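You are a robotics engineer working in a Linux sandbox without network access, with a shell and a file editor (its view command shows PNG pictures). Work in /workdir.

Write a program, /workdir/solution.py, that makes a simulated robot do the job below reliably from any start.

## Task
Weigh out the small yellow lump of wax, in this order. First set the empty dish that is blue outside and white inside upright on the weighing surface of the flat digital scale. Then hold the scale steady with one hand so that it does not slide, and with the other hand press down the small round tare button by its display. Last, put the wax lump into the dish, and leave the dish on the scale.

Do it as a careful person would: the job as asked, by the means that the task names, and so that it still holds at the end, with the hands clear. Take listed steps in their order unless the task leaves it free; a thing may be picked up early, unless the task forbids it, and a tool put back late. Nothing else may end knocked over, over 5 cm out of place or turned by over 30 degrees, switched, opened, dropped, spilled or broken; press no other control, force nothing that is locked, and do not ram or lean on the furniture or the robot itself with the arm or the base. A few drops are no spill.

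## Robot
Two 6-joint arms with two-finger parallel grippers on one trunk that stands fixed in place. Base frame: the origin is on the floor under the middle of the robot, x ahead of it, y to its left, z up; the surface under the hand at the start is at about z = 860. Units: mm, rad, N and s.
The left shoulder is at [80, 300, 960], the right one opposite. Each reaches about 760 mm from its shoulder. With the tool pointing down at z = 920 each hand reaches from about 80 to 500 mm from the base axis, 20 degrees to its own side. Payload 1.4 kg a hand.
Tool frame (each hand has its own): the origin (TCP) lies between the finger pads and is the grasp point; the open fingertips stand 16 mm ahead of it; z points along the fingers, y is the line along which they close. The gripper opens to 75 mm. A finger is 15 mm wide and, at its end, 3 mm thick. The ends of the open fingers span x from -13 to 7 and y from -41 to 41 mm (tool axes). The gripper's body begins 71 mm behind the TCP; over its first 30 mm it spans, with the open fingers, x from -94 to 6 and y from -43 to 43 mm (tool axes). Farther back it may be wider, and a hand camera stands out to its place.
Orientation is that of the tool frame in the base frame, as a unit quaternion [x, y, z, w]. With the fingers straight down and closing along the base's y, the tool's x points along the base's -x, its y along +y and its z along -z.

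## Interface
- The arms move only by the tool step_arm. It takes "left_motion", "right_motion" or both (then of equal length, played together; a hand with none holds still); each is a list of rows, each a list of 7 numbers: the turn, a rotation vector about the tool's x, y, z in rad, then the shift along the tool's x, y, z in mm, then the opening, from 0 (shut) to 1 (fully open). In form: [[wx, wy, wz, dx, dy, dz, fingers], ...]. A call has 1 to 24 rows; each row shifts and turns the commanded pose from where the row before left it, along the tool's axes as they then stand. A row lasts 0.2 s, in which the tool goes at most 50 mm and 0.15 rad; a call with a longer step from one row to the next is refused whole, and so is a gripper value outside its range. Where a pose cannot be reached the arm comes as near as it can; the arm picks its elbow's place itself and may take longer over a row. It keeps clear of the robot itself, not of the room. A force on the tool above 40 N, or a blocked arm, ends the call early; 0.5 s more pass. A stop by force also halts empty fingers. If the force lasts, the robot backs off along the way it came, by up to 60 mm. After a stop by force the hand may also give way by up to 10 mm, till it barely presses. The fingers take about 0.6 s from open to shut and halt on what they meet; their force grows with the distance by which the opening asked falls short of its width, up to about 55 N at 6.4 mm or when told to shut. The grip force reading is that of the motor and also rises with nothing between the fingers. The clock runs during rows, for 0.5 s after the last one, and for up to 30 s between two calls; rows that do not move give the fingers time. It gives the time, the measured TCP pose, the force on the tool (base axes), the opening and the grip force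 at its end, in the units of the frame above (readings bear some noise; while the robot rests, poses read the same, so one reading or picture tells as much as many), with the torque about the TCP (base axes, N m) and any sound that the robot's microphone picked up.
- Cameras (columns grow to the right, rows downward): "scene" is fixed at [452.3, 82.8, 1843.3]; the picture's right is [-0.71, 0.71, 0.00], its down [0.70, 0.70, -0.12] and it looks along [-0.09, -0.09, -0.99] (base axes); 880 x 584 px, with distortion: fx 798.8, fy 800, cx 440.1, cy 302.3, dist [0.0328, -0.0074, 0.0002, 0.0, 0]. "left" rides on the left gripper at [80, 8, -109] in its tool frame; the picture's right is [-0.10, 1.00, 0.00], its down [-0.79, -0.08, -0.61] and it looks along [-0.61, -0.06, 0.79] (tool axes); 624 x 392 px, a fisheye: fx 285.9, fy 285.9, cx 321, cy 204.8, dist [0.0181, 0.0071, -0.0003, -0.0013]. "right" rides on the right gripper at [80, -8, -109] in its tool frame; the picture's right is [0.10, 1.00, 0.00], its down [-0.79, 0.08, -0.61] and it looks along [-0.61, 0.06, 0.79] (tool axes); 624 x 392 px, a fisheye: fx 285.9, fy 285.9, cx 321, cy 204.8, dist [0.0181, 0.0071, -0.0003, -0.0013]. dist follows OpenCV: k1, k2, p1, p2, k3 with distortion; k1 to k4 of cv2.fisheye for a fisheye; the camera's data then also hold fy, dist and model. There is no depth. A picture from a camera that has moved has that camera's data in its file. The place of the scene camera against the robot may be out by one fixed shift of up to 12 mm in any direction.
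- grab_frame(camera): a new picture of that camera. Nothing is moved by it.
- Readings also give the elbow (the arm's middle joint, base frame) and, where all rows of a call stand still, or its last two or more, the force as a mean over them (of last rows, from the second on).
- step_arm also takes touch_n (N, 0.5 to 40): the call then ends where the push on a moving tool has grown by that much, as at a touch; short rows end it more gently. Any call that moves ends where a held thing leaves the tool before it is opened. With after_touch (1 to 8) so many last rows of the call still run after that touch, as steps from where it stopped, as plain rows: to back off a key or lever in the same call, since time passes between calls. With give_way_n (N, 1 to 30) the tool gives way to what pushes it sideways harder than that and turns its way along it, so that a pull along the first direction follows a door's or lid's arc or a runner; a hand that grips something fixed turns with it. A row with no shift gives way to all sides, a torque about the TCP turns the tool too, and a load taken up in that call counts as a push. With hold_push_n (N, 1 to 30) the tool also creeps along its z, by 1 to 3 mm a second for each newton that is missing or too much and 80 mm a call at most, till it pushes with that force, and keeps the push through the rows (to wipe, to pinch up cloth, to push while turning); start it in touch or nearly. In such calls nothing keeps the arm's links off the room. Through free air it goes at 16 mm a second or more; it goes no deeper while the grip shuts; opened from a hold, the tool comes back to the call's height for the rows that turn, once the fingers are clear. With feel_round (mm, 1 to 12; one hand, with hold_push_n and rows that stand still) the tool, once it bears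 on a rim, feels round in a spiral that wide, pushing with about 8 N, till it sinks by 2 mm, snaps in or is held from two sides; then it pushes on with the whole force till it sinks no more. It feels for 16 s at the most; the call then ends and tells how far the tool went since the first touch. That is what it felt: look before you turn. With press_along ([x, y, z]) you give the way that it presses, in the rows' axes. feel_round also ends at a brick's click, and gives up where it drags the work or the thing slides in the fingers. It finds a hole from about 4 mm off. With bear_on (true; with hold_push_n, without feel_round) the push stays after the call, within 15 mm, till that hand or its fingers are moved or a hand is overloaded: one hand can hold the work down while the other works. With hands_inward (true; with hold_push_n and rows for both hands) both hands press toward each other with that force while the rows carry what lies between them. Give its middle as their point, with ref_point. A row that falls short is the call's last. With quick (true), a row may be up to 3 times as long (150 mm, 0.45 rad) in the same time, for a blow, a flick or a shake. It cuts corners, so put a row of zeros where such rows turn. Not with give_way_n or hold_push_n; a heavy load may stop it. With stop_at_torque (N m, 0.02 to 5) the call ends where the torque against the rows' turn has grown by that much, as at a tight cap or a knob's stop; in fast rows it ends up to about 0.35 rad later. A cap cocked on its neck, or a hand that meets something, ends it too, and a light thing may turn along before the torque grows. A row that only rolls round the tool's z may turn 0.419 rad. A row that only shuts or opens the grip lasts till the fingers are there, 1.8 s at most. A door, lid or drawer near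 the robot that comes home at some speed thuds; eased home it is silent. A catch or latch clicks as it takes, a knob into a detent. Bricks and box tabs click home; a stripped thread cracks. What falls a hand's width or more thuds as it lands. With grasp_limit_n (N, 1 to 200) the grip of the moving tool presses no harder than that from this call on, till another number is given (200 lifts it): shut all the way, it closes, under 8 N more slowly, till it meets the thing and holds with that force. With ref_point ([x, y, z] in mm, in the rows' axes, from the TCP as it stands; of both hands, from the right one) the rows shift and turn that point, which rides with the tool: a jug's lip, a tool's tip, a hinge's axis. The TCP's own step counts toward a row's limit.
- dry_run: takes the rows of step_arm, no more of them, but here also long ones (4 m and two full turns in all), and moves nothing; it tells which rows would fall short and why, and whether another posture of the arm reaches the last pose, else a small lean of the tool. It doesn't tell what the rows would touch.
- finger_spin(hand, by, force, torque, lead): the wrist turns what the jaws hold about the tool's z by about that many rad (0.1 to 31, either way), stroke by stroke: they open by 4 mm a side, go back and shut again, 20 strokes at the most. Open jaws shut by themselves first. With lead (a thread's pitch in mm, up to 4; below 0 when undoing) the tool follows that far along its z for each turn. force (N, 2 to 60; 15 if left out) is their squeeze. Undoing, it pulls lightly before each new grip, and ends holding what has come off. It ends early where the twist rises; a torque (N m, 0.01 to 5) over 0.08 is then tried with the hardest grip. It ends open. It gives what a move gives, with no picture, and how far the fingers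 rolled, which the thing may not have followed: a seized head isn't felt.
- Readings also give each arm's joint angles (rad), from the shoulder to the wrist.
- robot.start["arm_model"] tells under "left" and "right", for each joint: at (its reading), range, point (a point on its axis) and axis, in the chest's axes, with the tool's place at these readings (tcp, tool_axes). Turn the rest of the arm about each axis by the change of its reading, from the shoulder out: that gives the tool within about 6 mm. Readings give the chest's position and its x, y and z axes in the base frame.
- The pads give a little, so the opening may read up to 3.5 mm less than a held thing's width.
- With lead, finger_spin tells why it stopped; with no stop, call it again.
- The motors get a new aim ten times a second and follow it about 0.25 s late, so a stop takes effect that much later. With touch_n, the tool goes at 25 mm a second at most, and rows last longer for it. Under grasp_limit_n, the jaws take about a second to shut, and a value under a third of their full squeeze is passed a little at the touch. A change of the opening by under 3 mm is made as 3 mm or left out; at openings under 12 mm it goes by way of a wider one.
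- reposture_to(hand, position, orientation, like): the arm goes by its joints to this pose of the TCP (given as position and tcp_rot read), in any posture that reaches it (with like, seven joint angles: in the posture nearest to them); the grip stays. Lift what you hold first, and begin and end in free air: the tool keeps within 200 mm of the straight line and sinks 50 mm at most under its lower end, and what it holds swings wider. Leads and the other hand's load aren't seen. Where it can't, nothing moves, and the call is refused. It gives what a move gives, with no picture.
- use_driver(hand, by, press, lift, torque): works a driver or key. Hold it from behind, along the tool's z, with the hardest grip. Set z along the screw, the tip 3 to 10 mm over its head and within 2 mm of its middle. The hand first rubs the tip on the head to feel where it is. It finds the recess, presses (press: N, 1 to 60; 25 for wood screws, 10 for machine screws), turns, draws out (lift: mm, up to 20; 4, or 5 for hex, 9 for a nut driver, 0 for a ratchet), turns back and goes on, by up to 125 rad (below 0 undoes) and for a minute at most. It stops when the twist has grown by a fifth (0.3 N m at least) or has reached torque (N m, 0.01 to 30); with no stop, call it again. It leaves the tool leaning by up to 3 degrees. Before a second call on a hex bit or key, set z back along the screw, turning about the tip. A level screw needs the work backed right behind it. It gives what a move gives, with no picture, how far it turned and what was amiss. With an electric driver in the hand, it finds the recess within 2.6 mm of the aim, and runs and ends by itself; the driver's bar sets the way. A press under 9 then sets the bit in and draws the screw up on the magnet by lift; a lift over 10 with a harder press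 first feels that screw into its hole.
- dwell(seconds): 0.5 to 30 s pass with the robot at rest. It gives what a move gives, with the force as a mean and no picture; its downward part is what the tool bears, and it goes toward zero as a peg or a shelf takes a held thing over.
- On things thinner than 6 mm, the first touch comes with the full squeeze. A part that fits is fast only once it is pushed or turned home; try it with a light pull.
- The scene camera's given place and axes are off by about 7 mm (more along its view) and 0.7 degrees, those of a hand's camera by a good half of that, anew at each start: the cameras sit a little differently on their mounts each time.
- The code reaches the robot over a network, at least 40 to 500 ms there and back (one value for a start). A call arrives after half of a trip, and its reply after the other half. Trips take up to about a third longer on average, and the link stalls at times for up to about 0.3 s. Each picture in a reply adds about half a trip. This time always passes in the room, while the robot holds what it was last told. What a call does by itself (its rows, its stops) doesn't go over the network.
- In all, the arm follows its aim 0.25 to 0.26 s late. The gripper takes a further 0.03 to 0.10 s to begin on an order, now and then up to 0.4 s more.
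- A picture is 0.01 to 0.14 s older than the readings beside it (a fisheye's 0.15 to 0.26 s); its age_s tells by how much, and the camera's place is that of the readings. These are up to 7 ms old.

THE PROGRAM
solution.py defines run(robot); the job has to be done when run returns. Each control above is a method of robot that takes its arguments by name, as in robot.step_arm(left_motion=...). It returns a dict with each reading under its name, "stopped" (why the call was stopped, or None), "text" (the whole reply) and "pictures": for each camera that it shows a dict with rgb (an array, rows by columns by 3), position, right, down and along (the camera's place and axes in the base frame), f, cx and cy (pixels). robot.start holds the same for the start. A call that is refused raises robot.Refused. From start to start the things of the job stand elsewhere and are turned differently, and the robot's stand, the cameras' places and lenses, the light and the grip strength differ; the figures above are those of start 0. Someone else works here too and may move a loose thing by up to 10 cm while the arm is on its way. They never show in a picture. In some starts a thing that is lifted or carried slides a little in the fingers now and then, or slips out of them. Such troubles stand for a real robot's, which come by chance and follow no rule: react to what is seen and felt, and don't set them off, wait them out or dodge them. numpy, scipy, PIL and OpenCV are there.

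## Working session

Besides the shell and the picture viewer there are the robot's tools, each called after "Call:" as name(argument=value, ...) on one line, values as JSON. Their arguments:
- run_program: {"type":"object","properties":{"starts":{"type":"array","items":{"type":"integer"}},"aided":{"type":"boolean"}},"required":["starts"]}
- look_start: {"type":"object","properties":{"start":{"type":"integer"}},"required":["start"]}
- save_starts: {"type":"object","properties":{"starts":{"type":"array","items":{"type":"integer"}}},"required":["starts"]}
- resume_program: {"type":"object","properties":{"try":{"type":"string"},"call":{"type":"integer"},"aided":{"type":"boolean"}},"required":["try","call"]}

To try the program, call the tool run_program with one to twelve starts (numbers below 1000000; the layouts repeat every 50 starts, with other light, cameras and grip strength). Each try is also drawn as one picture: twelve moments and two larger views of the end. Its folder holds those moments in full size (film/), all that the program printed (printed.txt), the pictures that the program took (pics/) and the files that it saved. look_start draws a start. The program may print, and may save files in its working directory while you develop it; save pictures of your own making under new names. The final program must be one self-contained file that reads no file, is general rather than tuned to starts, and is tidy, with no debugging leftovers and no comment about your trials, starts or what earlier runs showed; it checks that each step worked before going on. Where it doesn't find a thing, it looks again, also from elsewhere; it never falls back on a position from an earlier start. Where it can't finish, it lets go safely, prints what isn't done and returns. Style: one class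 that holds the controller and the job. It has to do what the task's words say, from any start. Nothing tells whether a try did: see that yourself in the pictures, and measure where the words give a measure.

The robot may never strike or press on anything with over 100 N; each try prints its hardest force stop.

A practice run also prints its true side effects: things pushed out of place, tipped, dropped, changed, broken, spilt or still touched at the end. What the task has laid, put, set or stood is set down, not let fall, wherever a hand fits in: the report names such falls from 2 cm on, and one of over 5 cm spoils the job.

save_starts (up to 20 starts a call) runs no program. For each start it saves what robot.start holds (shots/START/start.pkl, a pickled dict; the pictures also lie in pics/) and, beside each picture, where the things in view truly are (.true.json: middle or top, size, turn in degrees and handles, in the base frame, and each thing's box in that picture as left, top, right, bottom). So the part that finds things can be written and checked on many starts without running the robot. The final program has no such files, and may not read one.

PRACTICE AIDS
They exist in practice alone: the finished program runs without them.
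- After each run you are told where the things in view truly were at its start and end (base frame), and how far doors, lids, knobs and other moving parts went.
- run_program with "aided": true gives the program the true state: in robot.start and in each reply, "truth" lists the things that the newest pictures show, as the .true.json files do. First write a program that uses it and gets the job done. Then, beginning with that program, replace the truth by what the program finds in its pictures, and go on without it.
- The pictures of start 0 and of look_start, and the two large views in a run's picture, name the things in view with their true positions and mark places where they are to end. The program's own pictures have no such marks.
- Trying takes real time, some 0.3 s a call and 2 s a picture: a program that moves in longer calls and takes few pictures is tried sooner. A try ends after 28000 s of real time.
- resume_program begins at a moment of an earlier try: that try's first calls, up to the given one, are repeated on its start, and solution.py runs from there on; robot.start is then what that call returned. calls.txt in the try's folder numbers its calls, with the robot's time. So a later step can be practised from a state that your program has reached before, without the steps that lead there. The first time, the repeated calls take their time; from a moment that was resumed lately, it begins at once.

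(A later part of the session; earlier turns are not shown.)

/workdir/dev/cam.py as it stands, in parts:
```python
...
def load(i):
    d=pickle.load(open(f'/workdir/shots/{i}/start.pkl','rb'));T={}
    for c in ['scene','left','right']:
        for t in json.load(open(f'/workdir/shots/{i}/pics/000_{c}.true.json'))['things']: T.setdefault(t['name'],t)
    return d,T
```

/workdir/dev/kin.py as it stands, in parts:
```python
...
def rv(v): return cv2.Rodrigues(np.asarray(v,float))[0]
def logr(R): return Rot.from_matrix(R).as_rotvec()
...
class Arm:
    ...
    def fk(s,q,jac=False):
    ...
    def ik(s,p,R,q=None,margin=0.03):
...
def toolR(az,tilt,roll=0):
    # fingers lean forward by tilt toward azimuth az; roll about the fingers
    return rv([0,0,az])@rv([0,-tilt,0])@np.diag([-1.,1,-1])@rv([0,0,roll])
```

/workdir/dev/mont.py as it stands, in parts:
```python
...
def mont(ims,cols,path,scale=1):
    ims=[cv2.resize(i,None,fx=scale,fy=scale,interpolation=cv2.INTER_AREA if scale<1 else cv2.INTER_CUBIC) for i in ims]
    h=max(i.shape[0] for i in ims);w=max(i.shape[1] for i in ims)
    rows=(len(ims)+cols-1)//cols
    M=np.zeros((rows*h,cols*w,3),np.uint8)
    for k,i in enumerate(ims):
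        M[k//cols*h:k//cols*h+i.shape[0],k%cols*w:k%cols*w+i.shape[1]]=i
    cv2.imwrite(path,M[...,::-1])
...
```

View /workdir/viz/a.png

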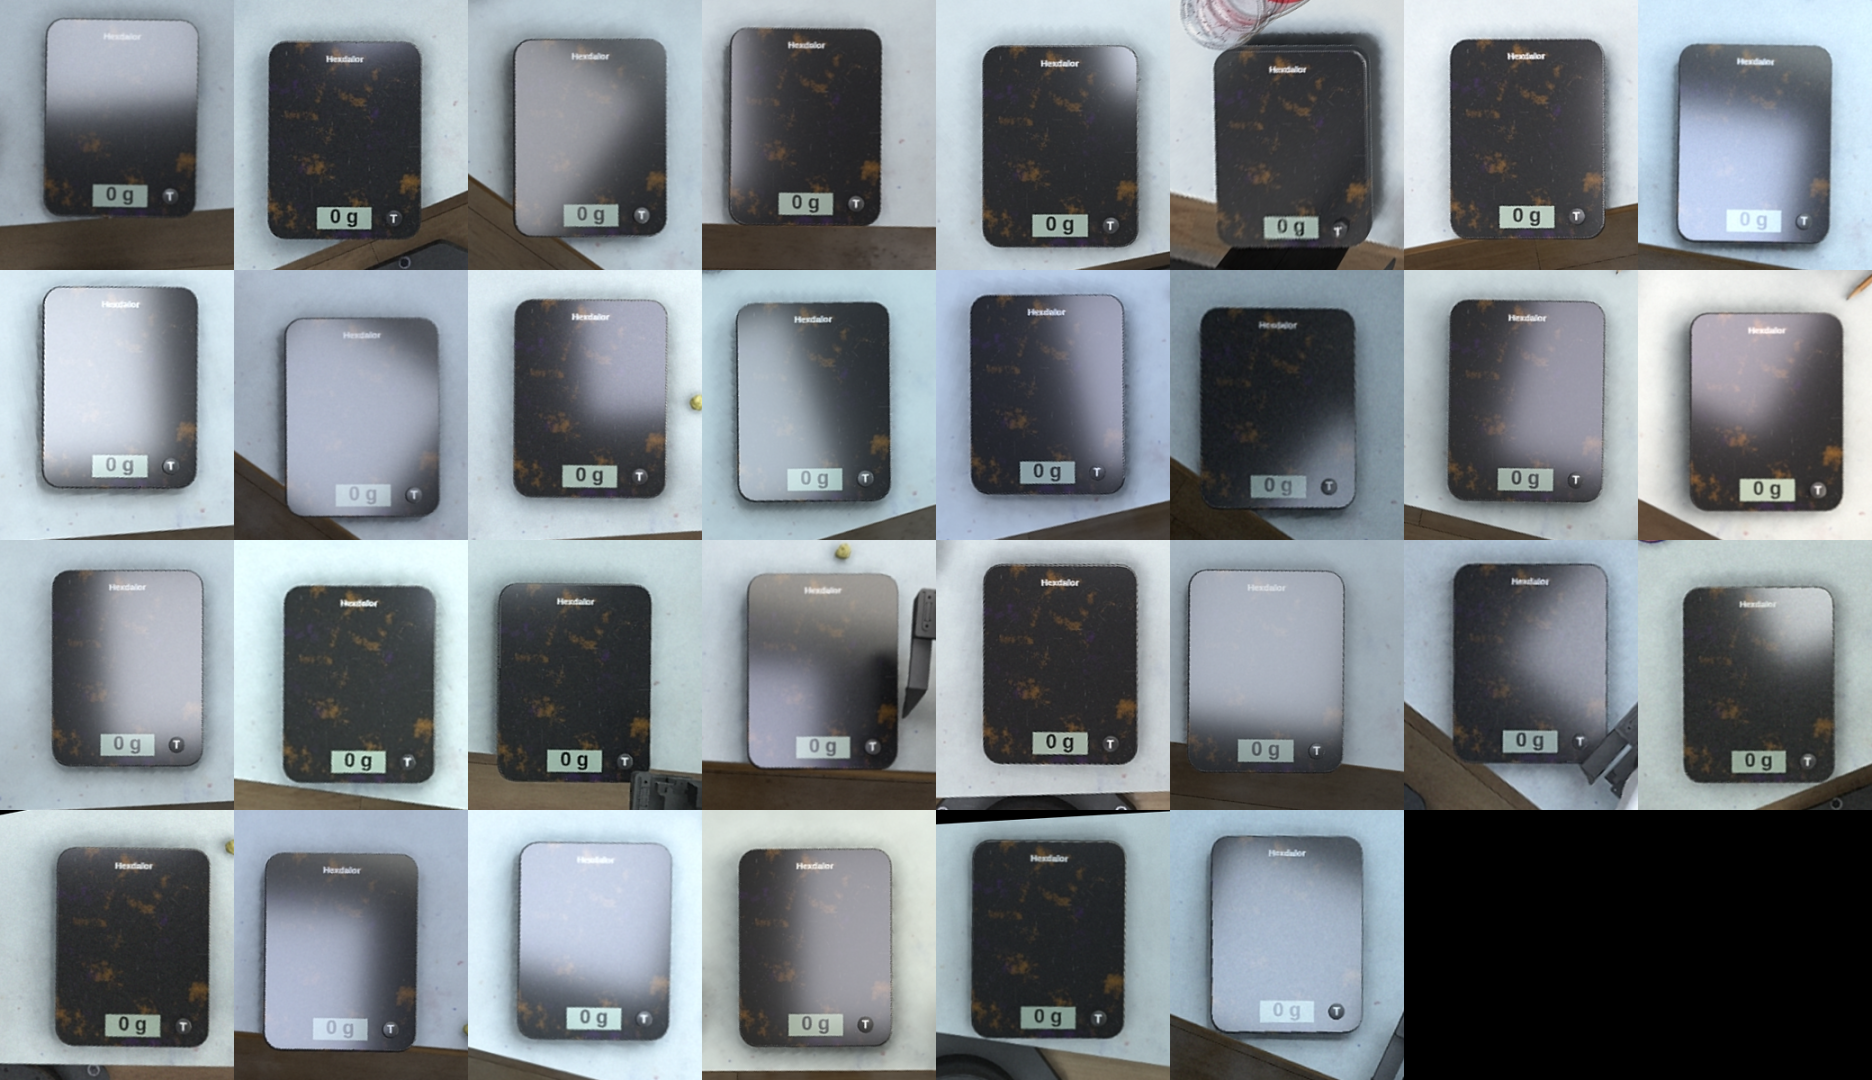

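```bash
cd /workdir; python3 - <<'E'
import sys;sys.path.insert(0,'dev')
from cam import *;from kin import *;from mont import mont
L={t:(r,list(g['pictures'].values())[0]) for t,r,g in pickle.load(open('runs/003_start5/log.pkl','rb'))}
def crop(t,x,y,w,k=None,g=1):
    im=L[t][1]['rgb'][y-w:y+w,x-w:x+w];im=(255*(im/255.)**g).astype(np.uint8);return cv2.resize(im,(480,480),interpolation=cv2.INTER_CUBIC)
ims=[crop('d2',314,160,70),crop('d4',355,130,70),crop('b2',570,240,40),crop('b3',380,185,70,g=.7),crop('b3',325,185,30,g=.6),crop('g0.15',316,190,30,g=.6),crop('b3',118,128,25)]
d,T=load(5);im=d['pictures']['scene']['rgb'];ims.append(cv2.resize(im[335:435,615:715],(480,480),interpolation=cv2.INTER_CUBIC))
mont(ims,4,'viz/a.png')
mont([L['d3s'][1]['rgb'][100:,300:],L['bs'][1]['rgb'][100:,:580]],2,'viz/b.png',1.4)
E
```

```text
(no output)
```

View /workdir/viz/a.png

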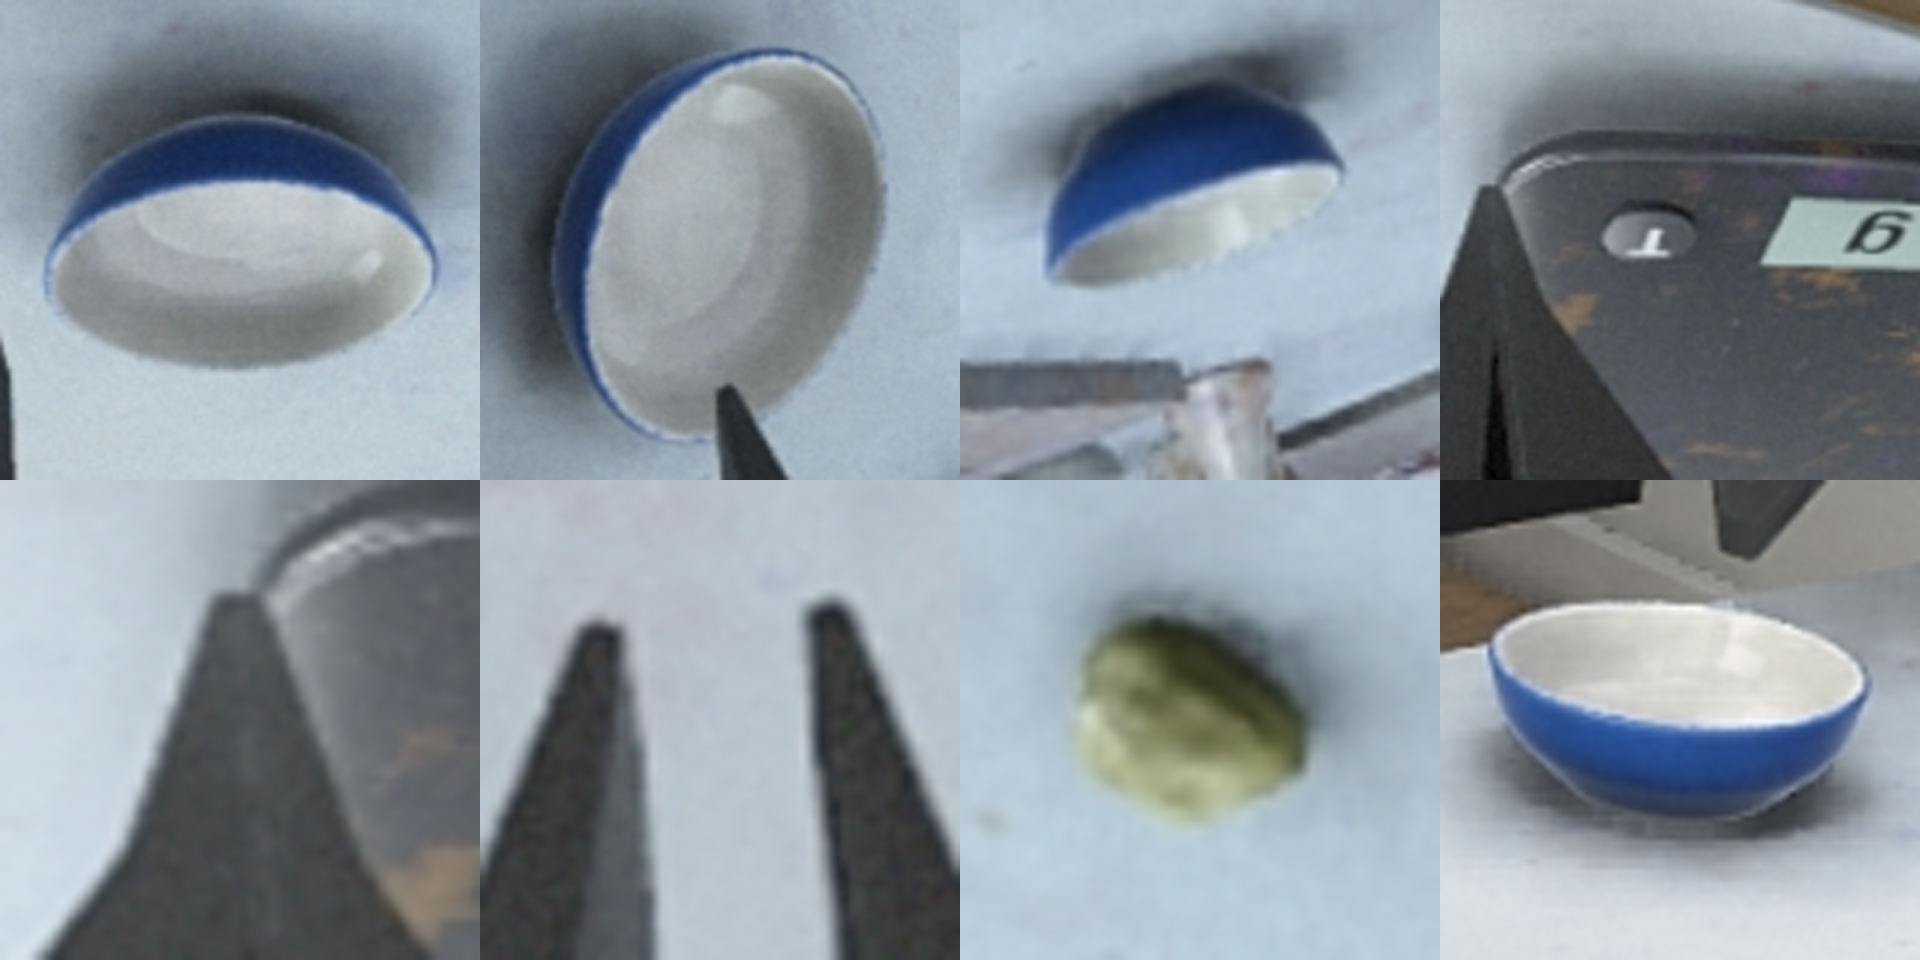

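View /workdir/viz/b.png

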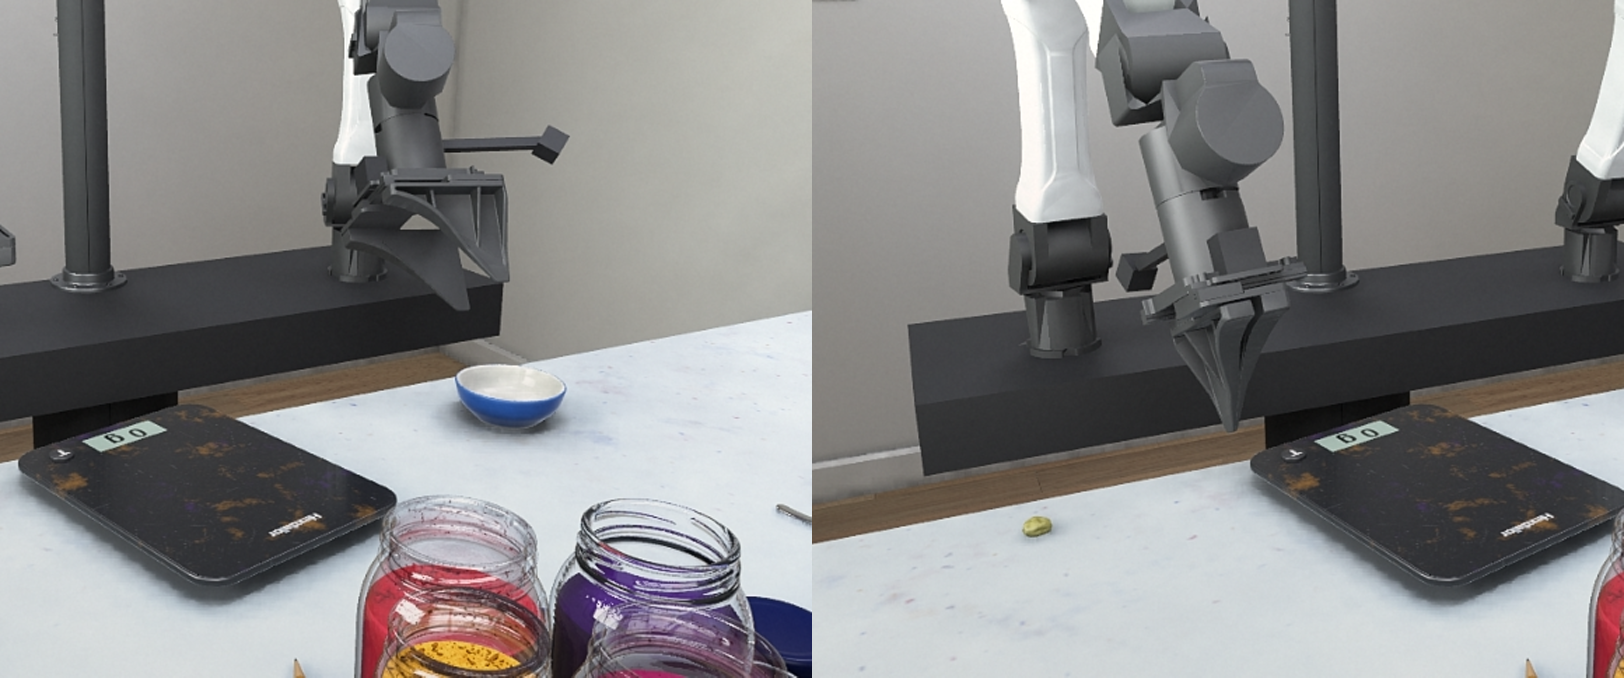

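```bash
cd /workdir; cat > dev/exp_head.py <<'E'
LOG=[];MOV=[]
D=np.radians
class X:
    def __init__(s,robot):
        np.set_printoptions(precision=2,suppress=True,linewidth=200)
        s.robot=robot;st=s.r=robot.start
        s.T={t['name']:t for t in st.get('truth',[])}
        s.arms={h:Arm(st['arm_model'][h],np.array(st['chest position'])) for h in ('left','right')}
        s.cmd={h:(s.arms[h].p0,s.arms[h].R0) for h in s.arms}
    def pose(s,h): return np.array(s.r[h+'_position']),Rot.from_quat(s.r[h+'_tcp_rot']).as_matrix()
    def q(s,h): return np.array(s.r[h+'_joint angles'])[J]
    def go(s,h,p,R,g,tag,step=30,tail=0,**kw):
        p=np.array(p,float);p0,R0=s.cmd[h]; w=logr(R0.T@R)
        n=int(max(1,np.ceil(np.linalg.norm(p-p0)/step),np.ceil(np.linalg.norm(w)/0.12)))
        out=[[*map(float,w/n),*map(float,(R0@rv(w*i/n)).T@(p-p0)/n),g] for i in range(n)]+[[0,0,0,0,0,0,g]]*tail
        q0=s.q(h)
        r=s.r=s.robot.step_arm(**{h+'_motion':out},**kw); s.cmd[h]=(p,R)
        pp,RR=s.pose(h);qc,e=s.arms[h].ik(p,R,s.q(h),0)
        print(tag,'t',r['time_s'],'p',pp,'err',pp-p,'dq',np.degrees(s.q(h)-q0),'qe',np.degrees(s.q(h)-qc),'F',r[h+'_force'],r[h+'_finger_gap'],r['stopped'] or '')
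        for l in r['text'].split('\n'):
            if l.split(':')[0] not in r or 'sound' in l: print('    ##',l)
        MOV.append((tag,h,p,R,qc,{k:v for k,v in r.items() if k!='pictures'}))
        return r
    def snap(s,c,tag):
        r=s.robot.grab_frame(camera=c); LOG.append((tag,{k:v for k,v in s.r.items() if k!='pictures'},r)); return r
    def save(s): pickle.dump((LOG,MOV),open('log.pkl','wb'))
E
cat > dev/exp2.py <<'E'
def run(robot):
    x=X(robot);h='left'
    x.go(h,x.cmd[h][0]+[0,0,60],x.cmd[h][1],0,'up')
    x.go('right',x.cmd['right'][0]+[0,0,60],x.cmd['right'][1],0,'up')
    R=toolR(0,D(20));p=np.array([560,300,920.])
    x.go(h,p,R,0,'a')
    print('fk err',x.arms[h].fk(x.q(h))[0]-x.pose(h)[0])
    for ax in range(3):
        for d in [8,4,4,4,-4,-4,-4,-4,-4,-4,-4,-4,12]:
            p=p.copy();p[ax]+=d;x.go(h,p,R,0,f'ax{ax} {d}')
    x.go(h,p-[0,0,90],R,0,'touch',step=10,touch_n=4)
    x.go(h,*x.cmd[h],0,'still',tail=2)
    x.snap(h,'touch')
    pp,RR=x.pose(h);x.cmd[h]=(pp,RR)
    x.go(h,pp+[0,0,30],RR,0,'up30')
    for k in range(14):
        x.go(h,x.cmd[h][0]-[0,0,4],RR,0,'down4',tail=2)
    x.go(h,x.cmd[h][0]+[0,0,60],RR,0,'up60')
    x.save()
E
cat dev/kin.py dev/exp_head.py dev/exp2.py > solution.py
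```

```text
(no output)
```

Call:
run_program(starts=[3], aided=true)

```text
start 3: the program ran to its end; ended at 66 s after 61 calls; force stops 0; side effects: none; picture: runs/004_start3/film.png
truly, at the start (base frame, mm): weighing dish middle [603.0, 134.0, 875.0], turned 89.0 degrees; pigment scale pan top [566.0, -66.0, 878.0], turned -89.0 degrees; pigment scale middle [548.0, -66.0, 869.0], turned -89.0 degrees; pigment scale tare button middle [463.0, -122.0, 879.0], slid to -0.0 (shut 0.0, open 2.0); wax lump middle [479.0, -275.0, 865.0], turned 179.0 degrees; recipe card middle [530.0, -680.0, 860.0], its own corners [[488.0, -619.0, 860.0], [497.0, -746.0, 860.0], [572.0, -741.0, 860.0], [563.0, -614.0, 860.0]], 100% lying open; white tissue middle [797.0, -174.0, 861.0], its own corners [[768.0, -100.0, 861.0], [727.0, -212.0, 860.0], [825.0, -248.0, 860.0], [866.0, -136.0, 862.0]], 100% lying open; pigment spoon middle [800.0, 325.0, 867.0], turned 5.0 degrees; lilac tissue middle [799.0, -153.0, 860.0], its own corners [[777.0, -76.0, 860.0], [726.0, -184.0, 860.0], [821.0, -229.0, 860.0], [872.0, -121.0, 860.0]], 100% lying open; batch stamp middle [680.0, -620.0, 899.0], turned -90.0 degrees; birch painting panel middle [830.0, -420.0, 869.0], turned -94.0 degrees
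truly, at the end (base frame, mm): weighing dish middle [603.0, 134.0, 875.0], turned 89.0 degrees; pigment scale pan top [566.0, -66.0, 878.0], turned -89.0 degrees; pigment scale middle [548.0, -66.0, 869.0], turned -89.0 degrees; pigment scale tare button middle [463.0, -122.0, 879.0], slid to -0.0 (shut 0.0, open 2.0); wax lump middle [479.0, -275.0, 865.0], turned 179.0 degrees; pigment spoon middle [800.0, 325.0, 867.0], turned 5.0 degrees; navy jar lid middle [834.0, 181.0, 865.0], turned -90.0 degrees; granite grinding slab middle [815.0, 485.0, 870.0], turned -87.0 degrees; red-stained jar lid middle [797.0, 63.0, 865.0], turned 90.0 degrees; violet-stained jar lid middle [871.0, 118.0, 865.0], turned 90.0 degrees; blue-stained jar lid middle [905.0, 174.0, 865.0], turned 90.0 degrees; porcelain muller middle [735.0, 660.0, 911.0], turned -90.0 degrees; violet pigment jar middle [870.0, 42.0, 917.0], turned -90.0 degrees; recipe card middle [530.0, -680.0, 860.0], its own corners [[488.0, -619.0, 860.0], [497.0, -746.0, 860.0], [572.0, -741.0, 860.0], [563.0, -614.0, 860.0]], 100% lying open; white tissue middle [797.0, -174.0, 861.0], its own corners [[768.0, -100.0, 861.0], [727.0, -212.0, 860.0], [825.0, -248.0, 860.0], [866.0, -136.0, 862.0]], 100% lying open; blue pigment jar middle [942.0, 122.0, 903.0], turned -90.0 degrees
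truly, parts that move: pigment scale tare button slides from 0 (shut) to 2 (open) mm: -0 at the start, -0 to -0 on the way, -0 at the end
 ] qe [ 0.17 -1.07  0.2  -0.05 -0.03 -0.  ] F [-12.7, -0.4, -3.9] 0.0 
down4 t 47.5 p [560.4 298.  951.1] err [ 0.2 -0.7 10.7] dq [-0.11  0.11  0.11 -0.17  0.    0.  ] qe [ 0.06 -0.7  -1.04  0.89 -0.03 -0.  ] F [-0.4, 0.1, 2.2] 0.0 
down4 t 48.9 p [560.2 298.4 944.6] err [ 0.  -0.3  8.2] dq [-0.11  0.23  1.09 -0.92  0.    0.  ] qe [-0.06 -0.26 -1.25  1.05 -0.03 -0.  ] F [1.1, -0.4, 2.3] 0.0 
down4 t 50.3 p [558.7 298.  934.8] err [-1.5 -0.7  2.4] dq [ 0.11  0.    2.06 -1.26  0.    0.  ] qe [ 0.06 -0.09 -0.39  0.83 -0.03 -0.  ] F [1.6, 0.0, 0.9] 0.0 
down4 t 51.6 p [557.9 298.  927.8] err [-2.3 -0.7 -0.6] dq [ 0.    0.    1.55 -1.32  0.    0.  ] qe [ 0.06  0.07 -0.03  0.54 -0.03 -0.  ] F [4.4, -0.2, 1.8] 0.0 
down4 t 53.0 p [559.7 298.7 923.8] err [-0.5  0.  -0.6] dq [-0.11  0.    0.86 -1.2   0.    0.  ] qe [-0.06  0.19 -0.3   0.34 -0.03 -0.  ] F [4.4, -0.7, 0.3] 0.0 
down4 t 54.3 p [558.4 298.9 918. ] err [-1.8  0.2 -2.4] dq [ 0.    0.    1.32 -0.8   0.    0.  ] qe [-0.06  0.29 -0.06  0.53 -0.03 -0.  ] F [5.3, 0.3, 1.4] 0.0 
down4 t 55.7 p [558.2 298.9 911.9] err [-2.   0.2 -4.5] dq [ 0.   -0.11  1.49 -1.43  0.    0.  ] qe [-0.06  0.26  0.36  0.08 -0.03 -0.  ] F [5.8, 0.1, 2.6] 0.0 
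down4 t 57.0 p [559.3 299.  911.5] err [-0.9  0.3 -0.9] dq [ 0.    0.    0.23 -0.46  0.    0.  ] qe [-0.06  0.29 -0.37  0.54 -0.03 -0.  ] F [5.2, -0.7, 0.8] 0.0 
down4 t 58.4 p [558.  299.  905.3] err [-2.2  0.3 -3.1] dq [ 0.    0.    1.26 -0.92  0.    0.  ] qe [-0.06  0.32 -0.08  0.56 -0.03 -0.  ] F [6.3, 0.0, 0.4] 0.0 
down4 t 59.7 p [559.1 299.2 901.7] err [-1.1  0.5 -2.7] dq [-0.06  0.11  0.8  -1.09  0.    0.  ] qe [-0.11  0.44 -0.2   0.39 -0.03 -0.  ] F [6.5, -0.2, 1.2] 0.0 
down4 t 61.1 p [558.6 299.5 897.3] err [-1.6  0.8 -3.1] dq [ 0.    0.    1.03 -0.92  0.    0.  ] qe [-0.11  0.44 -0.06  0.37 -0.03 -0.  ] F [6.0, 0.4, 0.8] 0.0 
down4 t 62.4 p [558.4 299.1 893.6] err [-1.8  0.4 -2.8] dq [ 0.06  0.    0.86 -0.8   0.    0.  ] qe [-0.06  0.4  -0.06  0.46 -0.03 -0.  ] F [5.5, -1.3, 0.8] 0.0 
down4 t 63.8 p [557.8 299.1 889.5] err [-2.4  0.4 -2.9] dq [ 0.    0.    0.92 -0.92  0.    0.  ] qe [-0.06  0.36  0.03  0.41 -0.03 -0.  ] F [6.6, -0.4, 1.3] 0.0 
down4 t 65.2 p [558.7 299.5 887.5] err [-1.5  0.8 -0.9] dq [-0.06  0.    0.52 -0.74  0.    0.  ] qe [-0.11  0.29 -0.24  0.53 -0.03 -0.  ] F [5.8, -0.7, 0.3] 0.0 
up60 t 66.3 p [561.7 300.9 956.5] err [1.5 2.2 8.1] dq [ -0.11   0.17 -15.99  14.09  -0.11  -0.17] qe [-0.23 -0.84 -0.25 -0.05 -0.15 -0.17] F [-11.2, 0.6, -2.8] 0.0
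```

```bash
cd /workdir; head -48 $(ls -d runs/* | tail -1)/printed.txt
```

```text
up t 1.1 p [397.5 302.9 939. ] err [-0.2  0.  -6.5] dq [  0.    -1.32 -10.43  12.72   0.     0.  ] qe [ 0.02  0.99  0.14 -0.13 -0.02  0.07] F [-2.3, 0.2, -3.3] 0.0 
up t 2.3 p [ 396.1 -298.5  938.8] err [-1.3 -0.8 -5.6] dq [ -0.11  -1.49 -10.2   12.78   0.11  -0.23] qe [-0.08  0.82  0.28 -0.05  0.07 -0.16] F [5.4, 0.0, 0.3] 0.0 
a t 4.4 p [557.7 300.8 925.1] err [-2.3  0.8  5.1] dq [  0.17  19.19 -27.79 -12.09  -0.17   0.11] qe [-0.11 -0.66 -0.12  0.75  0.12  0.  ] F [-13.1, 1.1, -3.5] 0.0 
fk err [0.02 0.52 0.51]
ax0 8 t 5.3 p [567.5 300.9 924.6] err [-0.5  0.9  4.6] dq [ 0.    2.64 -4.18  1.09  0.06  0.  ] qe [-0.11 -0.76  0.52 -0.24  0.18  0.  ] F [-7.9, 0.8, -2.1] 0.0 
ax0 4 t 6.3 p [573.2 301.3 924.4] err [1.2 1.3 4.4] dq [ 0.    2.01 -3.61  1.55  0.    0.  ] qe [-0.11 -0.28 -0.35  0.09  0.18  0.  ] F [-8.9, 0.6, -3.1] 0.0 
ax0 4 t 7.3 p [576.8 301.6 925.1] err [0.8 1.6 5.1] dq [ 0.    1.49 -2.81  1.38  0.    0.  ] qe [-0.11 -0.4  -0.25  0.16  0.18  0.  ] F [-13.7, -0.1, -4.2] 0.0 
ax0 4 t 8.3 p [580.5 300.7 924.3] err [0.5 0.7 4.3] dq [ 0.11  1.6  -2.81  1.09  0.    0.  ] qe [ 0.   -0.53  0.13 -0.19  0.18  0.  ] F [-4.9, 0.3, -0.6] 0.0 
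ax0 -4 t 9.2 p [575.  300.8 912.9] err [-1.   0.8 -7.1] dq [ 0.   -0.11  2.41 -0.57  0.    0.  ] qe [ 0.    1.08 -0.64  0.67  0.18  0.  ] F [7.9, 1.3, 1.8] 0.0 
ax0 -4 t 10.2 p [571.7 300.7 914.4] err [-0.3  0.7 -5.6] dq [ 0.   -1.49  2.41 -1.09  0.    0.  ] qe [ 0.    1.2  -1.15  0.89  0.18  0.  ] F [9.8, 1.2, 2.1] 0.0 
ax0 -4 t 11.1 p [567.4 300.4 914.1] err [-0.6  0.4 -5.9] dq [ 0.   -1.6   2.98 -1.32  0.    0.  ] qe [ 0.    1.1  -0.86  0.76  0.18  0.  ] F [14.3, 1.1, 2.1] 0.0 
ax0 -4 t 12.2 p [563.7 301.4 913.8] err [-0.3  1.4 -6.2] dq [-0.11 -1.49  2.69 -1.32  0.    0.  ] qe [-0.11  1.01 -0.65  0.51  0.18  0.  ] F [13.6, -0.9, 2.4] 0.0 
ax0 -4 t 13.2 p [559.1 300.9 914.4] err [-0.9  0.9 -5.6] dq [ 0.   -1.43  2.52 -0.97  0.    0.  ] qe [-0.11  0.93 -0.49  0.55  0.18  0.  ] F [9.8, -1.0, 2.4] 0.0 
ax0 -4 t 14.1 p [554.6 300.5 913.7] err [-1.4  0.5 -6.3] dq [ 0.11 -1.38  2.58 -1.2   0.    0.  ] qe [ 0.    0.85 -0.16  0.31  0.18  0.  ] F [13.8, -0.2, 1.7] 0.0 
ax0 -4 t 15.1 p [551.  300.5 913.9] err [-1.   0.5 -6.1] dq [ 0.   -1.2   1.89 -0.8   0.    0.  ] qe [ 0.    0.87 -0.38  0.39  0.18  0.  ] F [8.4, 0.0, 2.3] 0.0 
ax0 -4 t 16.1 p [546.8 301.3 914.3] err [-1.2  1.3 -5.7] dq [-0.11 -1.2   2.12 -0.8   0.    0.  ] qe [-0.11  0.86 -0.29  0.42  0.18  0.  ] F [7.6, 0.9, 0.2] 0.0 
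ax0 12 t 17.0 p [560.4 301.2 925.5] err [0.4 1.2 5.5] dq [ 0.    2.01 -5.67  1.89  0.    0.  ] qe [-0.11 -0.82  0.36 -0.32  0.18  0.  ] F [-13.1, -0.1, -3.7] 0.0 
ax1 8 t 17.9 p [560.7 305.6 924. ] err [ 0.7 -2.4  4. ] dq [-0.46  0.52 -0.63  0.4  -0.06 -0.52] qe [ 0.38 -0.34 -0.19  0.04  0.45  0.37] F [-9.6, -0.3, -2.6] 0.0 
ax1 4 t 18.9 p [560.9 310.5 924.3] err [ 0.9 -1.5  4.3] dq [-0.52 -0.11  0.    0.   -0.11 -0.4 ] qe [ 0.33 -0.48 -0.15  0.02  0.49  0.41] F [-2.6, -0.4, -0.2] 0.0 
ax1 4 t 19.8 p [560.9 314.  924.6] err [ 0.9 -2.   4.6] dq [-0.4   0.17 -0.4   0.17 -0.11 -0.4 ] qe [ 0.4  -0.35 -0.48  0.15  0.54  0.46] F [-8.2, -1.5, -2.7] 0.0 
ax1 4 t 20.8 p [560.9 318.4 924.7] err [ 0.9 -1.6  4.7] dq [-0.63  0.    0.    0.   -0.17 -0.4 ] qe [ 0.25 -0.4  -0.39  0.11  0.53  0.5 ] F [-1.4, -0.1, -0.3] 0.0 
ax1 -4 t 21.9 p [560.5 316.  923. ] err [0.5 0.  3. ] dq [ 0.34  0.    0.29 -0.06  0.    0.  ] qe [ 0.12 -0.35 -0.18  0.1   0.37  0.06] F [-6.9, 0.0, -1.3] 0.0 
ax1 -4 t 22.9 p [560.6 315.1 923.2] err [0.6 3.1 3.2] dq [0.06 0.   0.   0.   0.   0.23] qe [-0.3  -0.31 -0.25  0.13  0.2  -0.16] F [-2.6, 0.6, -1.2] 0.0 
ax1 -4 t 23.8 p [560.4 310.9 923.2] err [0.4 2.9 3.2] dq [0.52 0.   0.   0.   0.   0.29] qe [-0.25 -0.29 -0.3   0.15  0.04 -0.31] F [-0.6, -0.8, 0.4] 0.0 
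ax1 -4 t 24.8 p [560.4 306.1 923. ] err [0.4 2.1 3. ] dq [0.52 0.   0.   0.06 0.06 0.52] qe [-0.21 -0.27 -0.33  0.22 -0.06 -0.24] F [-6.6, 0.4, -1.4] 0.0 
ax1 -4 t 25.8 p [560.6 301.9 923.2] err [0.6 1.9 3.2] dq [0.52 0.   0.   0.   0.   0.52] qe [-0.17 -0.27 -0.33  0.23 -0.22 -0.17] F [-3.0, 0.6, -0.6] 0.0 
ax1 -4 t 26.7 p [560.4 298.4 922.9] err [0.4 2.4 2.9] dq [0.34 0.11 0.   0.   0.23 0.29] qe [-0.3  -0.16 -0.32  0.22 -0.16 -0.33] F [-3.9, 0.6, -0.2] 0.0 
ax1 -4 t 27.7 p [560.2 293.5 922.6] err [0.2 1.5 2.6] dq [ 0.63 -0.11  0.11 -0.06  0.17  0.57] qe [-0.14 -0.29 -0.18  0.15 -0.15 -0.2 ] F [-3.1, 0.2, -0.8] 0.0 
ax1 -4 t 28.7 p [560.4 289.8 922.5] err [0.4 1.8 2.5] dq [0.4  0.   0.   0.   0.11 0.4 ] qe [-0.21 -0.32 -0.14  0.13 -0.19 -0.24] F [1.0, 0.5, 0.5] 0.0 
ax1 12 t 29.7 p [560.1 297.8 922.7] err [ 0.1 -2.2  2.7] dq [-0.92  0.    0.11  0.   -0.11 -0.8 ] qe [ 0.29 -0.27 -0.11  0.17  0.18  0.29] F [8.4, 0.3, 1.7] 0.0 
ax2 8 t 30.8 p [558.  297.8 927.1] err [-2.  -2.2 -0.9] dq [ 0.    0.   -1.2   1.49  0.11  0.  ] qe [ 0.29 -0.45  0.82 -0.28  0.29  0.29] F [-11.7, -0.7, -3.8] 0.0 
ax2 4 t 31.7 p [558.6 298.  931.7] err [-1.4 -2.  -0.3] dq [ 0.    0.   -0.92  0.8   0.    0.  ] qe [ 0.29 -0.58  1.05 -0.49  0.29  0.29] F [-5.3, -1.2, -2.4] 0.0 
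ax2 4 t 32.7 p [559.1 297.9 938.4] err [-0.9 -2.1  2.4] dq [ 0.    0.   -1.38  1.09  0.    0.  ] qe [ 0.29 -0.75  0.89 -0.44  0.29  0.29] F [-6.6, 0.3, -2.3] 0.0 
ax2 4 t 33.6 p [559.7 298.  943.7] err [-0.3 -2.   3.7] dq [ 0.    0.23 -1.6   1.2   0.    0.  ] qe [ 0.29 -0.73  0.58 -0.32  0.29  0.29] F [-6.4, -1.7, -2.6] 0.0 
ax2 -4 t 34.6 p [560.8 298.  943.5] err [ 0.8 -2.   7.5] dq [ 0.    0.11  0.   -0.17  0.    0.  ] qe [ 0.29 -0.44 -0.65  0.54  0.29  0.29] F [1.4, -0.2, 1.8] 0.0 
ax2 -4 t 35.5 p [558.7 298.6 934.9] err [-1.3 -1.4  2.9] dq [-0.11  0.    1.78 -1.15  0.    0.  ] qe [ 0.17 -0.27 -0.08  0.44  0.29  0.29] F [1.6, -0.5, 1.2] 0.0 
ax2 -4 t 36.6 p [559.5 298.5 931.2] err [-0.5 -1.5  3.2] dq [ 0.    0.    0.74 -0.86  0.    0.  ] qe [ 0.17 -0.14 -0.49  0.59  0.29  0.29] F [1.6, -0.8, 1.1] 0.0 
ax2 -4 t 37.6 p [559.9 298.8 927.7] err [-0.1 -1.2  3.7] dq [ 0.   0.   0.8 -0.8  0.   0. ] qe [ 0.17 -0.03 -0.79  0.78  0.29  0.29] F [3.4, -0.1, 1.5] 0.0 
ax2 -4 t 38.5 p [559.2 299.  920.8] err [-0.8 -1.   0.8] dq [ 0.    0.06  1.49 -1.2   0.    0.  ] qe [ 0.17  0.12 -0.37  0.56  0.29  0.29] F [-2.5, -0.7, 0.4] 0.0 
ax2 -4 t 39.5 p [559.4 298.8 916.8] err [-0.6 -1.2  0.8] dq [ 0.    0.    0.86 -0.92  0.    0.  ] qe [ 0.17  0.19 -0.53  0.6   0.29  0.29] F [3.4, -0.3, 1.6] 0.0 
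ax2 -4 t 40.5 p [559.7 299.  911.4] err [-0.3 -1.  -0.6] dq [ 0.   0.   1.2 -1.2  0.   0. ] qe [ 0.17  0.24 -0.33  0.34  0.29  0.29] F [1.8, -1.1, -0.3] 0.0 
ax2 -4 t 41.4 p [558.9 298.9 906.7] err [-1.1 -1.1 -1.3] dq [ 0.    0.    1.03 -0.8   0.    0.  ] qe [ 0.17  0.26 -0.24  0.47  0.29  0.29] F [4.5, -0.3, 1.6] 0.0 
ax2 12 t 42.4 p [559.  298.7 916.2] err [-1.  -1.3 -3.8] dq [ 0.    0.   -2.12  2.12  0.    0.  ] qe [ 0.17  0.15  0.55 -0.21  0.29  0.29] F [-6.1, -0.3, -2.0] 0.0 
touch t 43.5 p [560.3 298.4 914.5] err [ 0.3 -1.6 84.5] dq [ 0.   -0.06  0.4  -0.69  0.    0.  ] qe [  0.17  -2.57 -14.99  17.7    0.29   0.29] F [2.9, 0.5, 0.1] 0.0 stopped in row 1 (left hand): the force on the tool changed by as much as was asked; the commanded pose now lies on the row's line, as far along as the tool got
still t 44.9 p [560.2 298.7 914.4] err [ 0.2 -1.3 84.4] dq [0.   0.   0.11 0.   0.   0.  ] qe [  0.17  -2.57 -14.88  17.7    0.29   0.29] F [-0.5, -0.2, -0.3] 0.0 
up30 t 46.2 p [559.9 297.2 952.1] err [-0.3 -1.5  7.7] dq [ 0.23  0.06 -8.59  7.45  0.    0.  ] qe [ 0.17 -1.07  0.2  -0.05 -0.03 -0.  ] F [-12.7, -0.4, -3.9] 0.0 
down4 t 47.5 p [560.4 298.  951.1] err [ 0.2 -0.7 10.7] dq [-0.11  0.11  0.11 -0.17  0.    0.  ] qe [ 0.06 -0.7  -1.04  0.89 -0.03 -0.  ] F [-0.4, 0.1, 2.2] 0.0 
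down4 t 48.9 p [560.2 298.4 944.6] err [ 0.  -0.3  8.2] dq [-0.11  0.23  1.09 -0.92  0.    0.  ] qe [-0.06 -0.26 -1.25  1.05 -0.03 -0.  ] F [1.1, -0.4, 2.3] 0.0 
```

```bash
cd /workdir; cat > dev/exp3.py <<'E'
def run(robot):
    x=X(robot);T=x.T
    def az(h,p): return np.arctan2(p[1]-(300 if h=='left' else -300),p[0]-60)
    def u(a): return np.array([np.cos(a),np.sin(a),0])
    def tilt(h,p,a,t0,roll=0):
        for t in range(t0,60,2):
            if all(x.arms[h].ik(p+u(a)*15+[0,0,dz],toolR(a,D(t),roll))[1]<.5 for dz in (0,40)): return D(t)
    Z=np.array([0,0,1.])
    park={h:(np.array([300,s*520,965.]),toolR(s*D(40),D(12))) for h,s in(('left',1),('right',-1))}
    for h in park: x.go(h,x.cmd[h][0]+Z*70,x.cmd[h][1],1,'up'); x.go(h,*park[h],1,'park')
    r=x.snap('scene','park')
    for t in r['truth']: T[t['name']]=t
    dish=np.array(T['weighing dish']['centre']); wax=np.array(T['wax lump']['centre']); s=T['pigment scale']
    S=lambda a,b: np.array(s['centre'])+rv([0,0,D(s['yaw'])])@[a,b,9]
    h='left';a=az(h,dish);g=dish-u(a)*40+Z*15;t=tilt(h,g,a,26,D(90));R=toolR(a,t,D(90))
    x.go(h,g-R[:,2]*90,R,1,'d0');x.snap(h,'d0')
    x.go(h,g-R[:,2]*50,R,.4,'d1');x.snap(h,'d1')
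    x.go(h,g-R[:,2]*90,R,.4,'d2')
    pan=S(0,18);a=az(h,pan);g=pan-u(a)*40+Z*30;t=tilt(h,g,a,26,D(90));R=toolR(a,t,D(90))
    x.go(h,g+Z*35,R,.1,'p0');x.snap(h,'p0');x.snap('scene','p0s')
    g=S(-55,-60);a=az(h,g)-D(20);t=tilt(h,g+Z*14,a,20);R=toolR(a,t)
    x.go(h,g+Z*80-u(a)*20,R,0,'h0');x.snap(h,'h0')
    x.go(h,g+Z*45,R,0,'h1');x.snap(h,'h1')
    x.go(h,g+Z*90,R,0,'h2');x.go(h,*park[h],0,'park')
    h='right';g=S(55,-86);a=az(h,g)+D(20);t=tilt(h,g+Z*14,a,20);R=toolR(a,t)
    x.go(h,g+Z*80-u(a)*20,R,0,'b0');x.snap(h,'b0')
    x.go(h,g+Z*45,R,0,'b1');x.snap(h,'b1')
    x.go(h,g+Z*90,R,1,'b2')
    a=az(h,wax);t=tilt(h,wax+Z*10,a,10);R=toolR(a,t)
    x.go(h,wax+Z*85-u(a)*30,R,1,'w0');x.snap(h,'w0')
    x.go(h,wax+Z*40-u(a)*10,R,.6,'w1');x.snap(h,'w1')
    r=x.r=robot.step_arm(right_motion=[[0,0,0,0,0,0,.6]]*15,hold_push_n=3,press_along=list(map(float,R.T@-Z)))
    print('PUSH',r['right_position'],r['right_force'],r['time_s'],r['stopped'],[l for l in r['text'].split('\n') if l.split(':')[0] not in r]);x.snap(h,'w2')
    r=x.r=robot.dwell(seconds=1);print('after',r['right_position'],r['right_force'])
    x.go(h,x.cmd[h][0]+Z*40,R,.6,'w3')
    x.save()
E
cat dev/kin.py dev/exp_head.py dev/exp3.py > solution.py
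```

```text
(no output)
```

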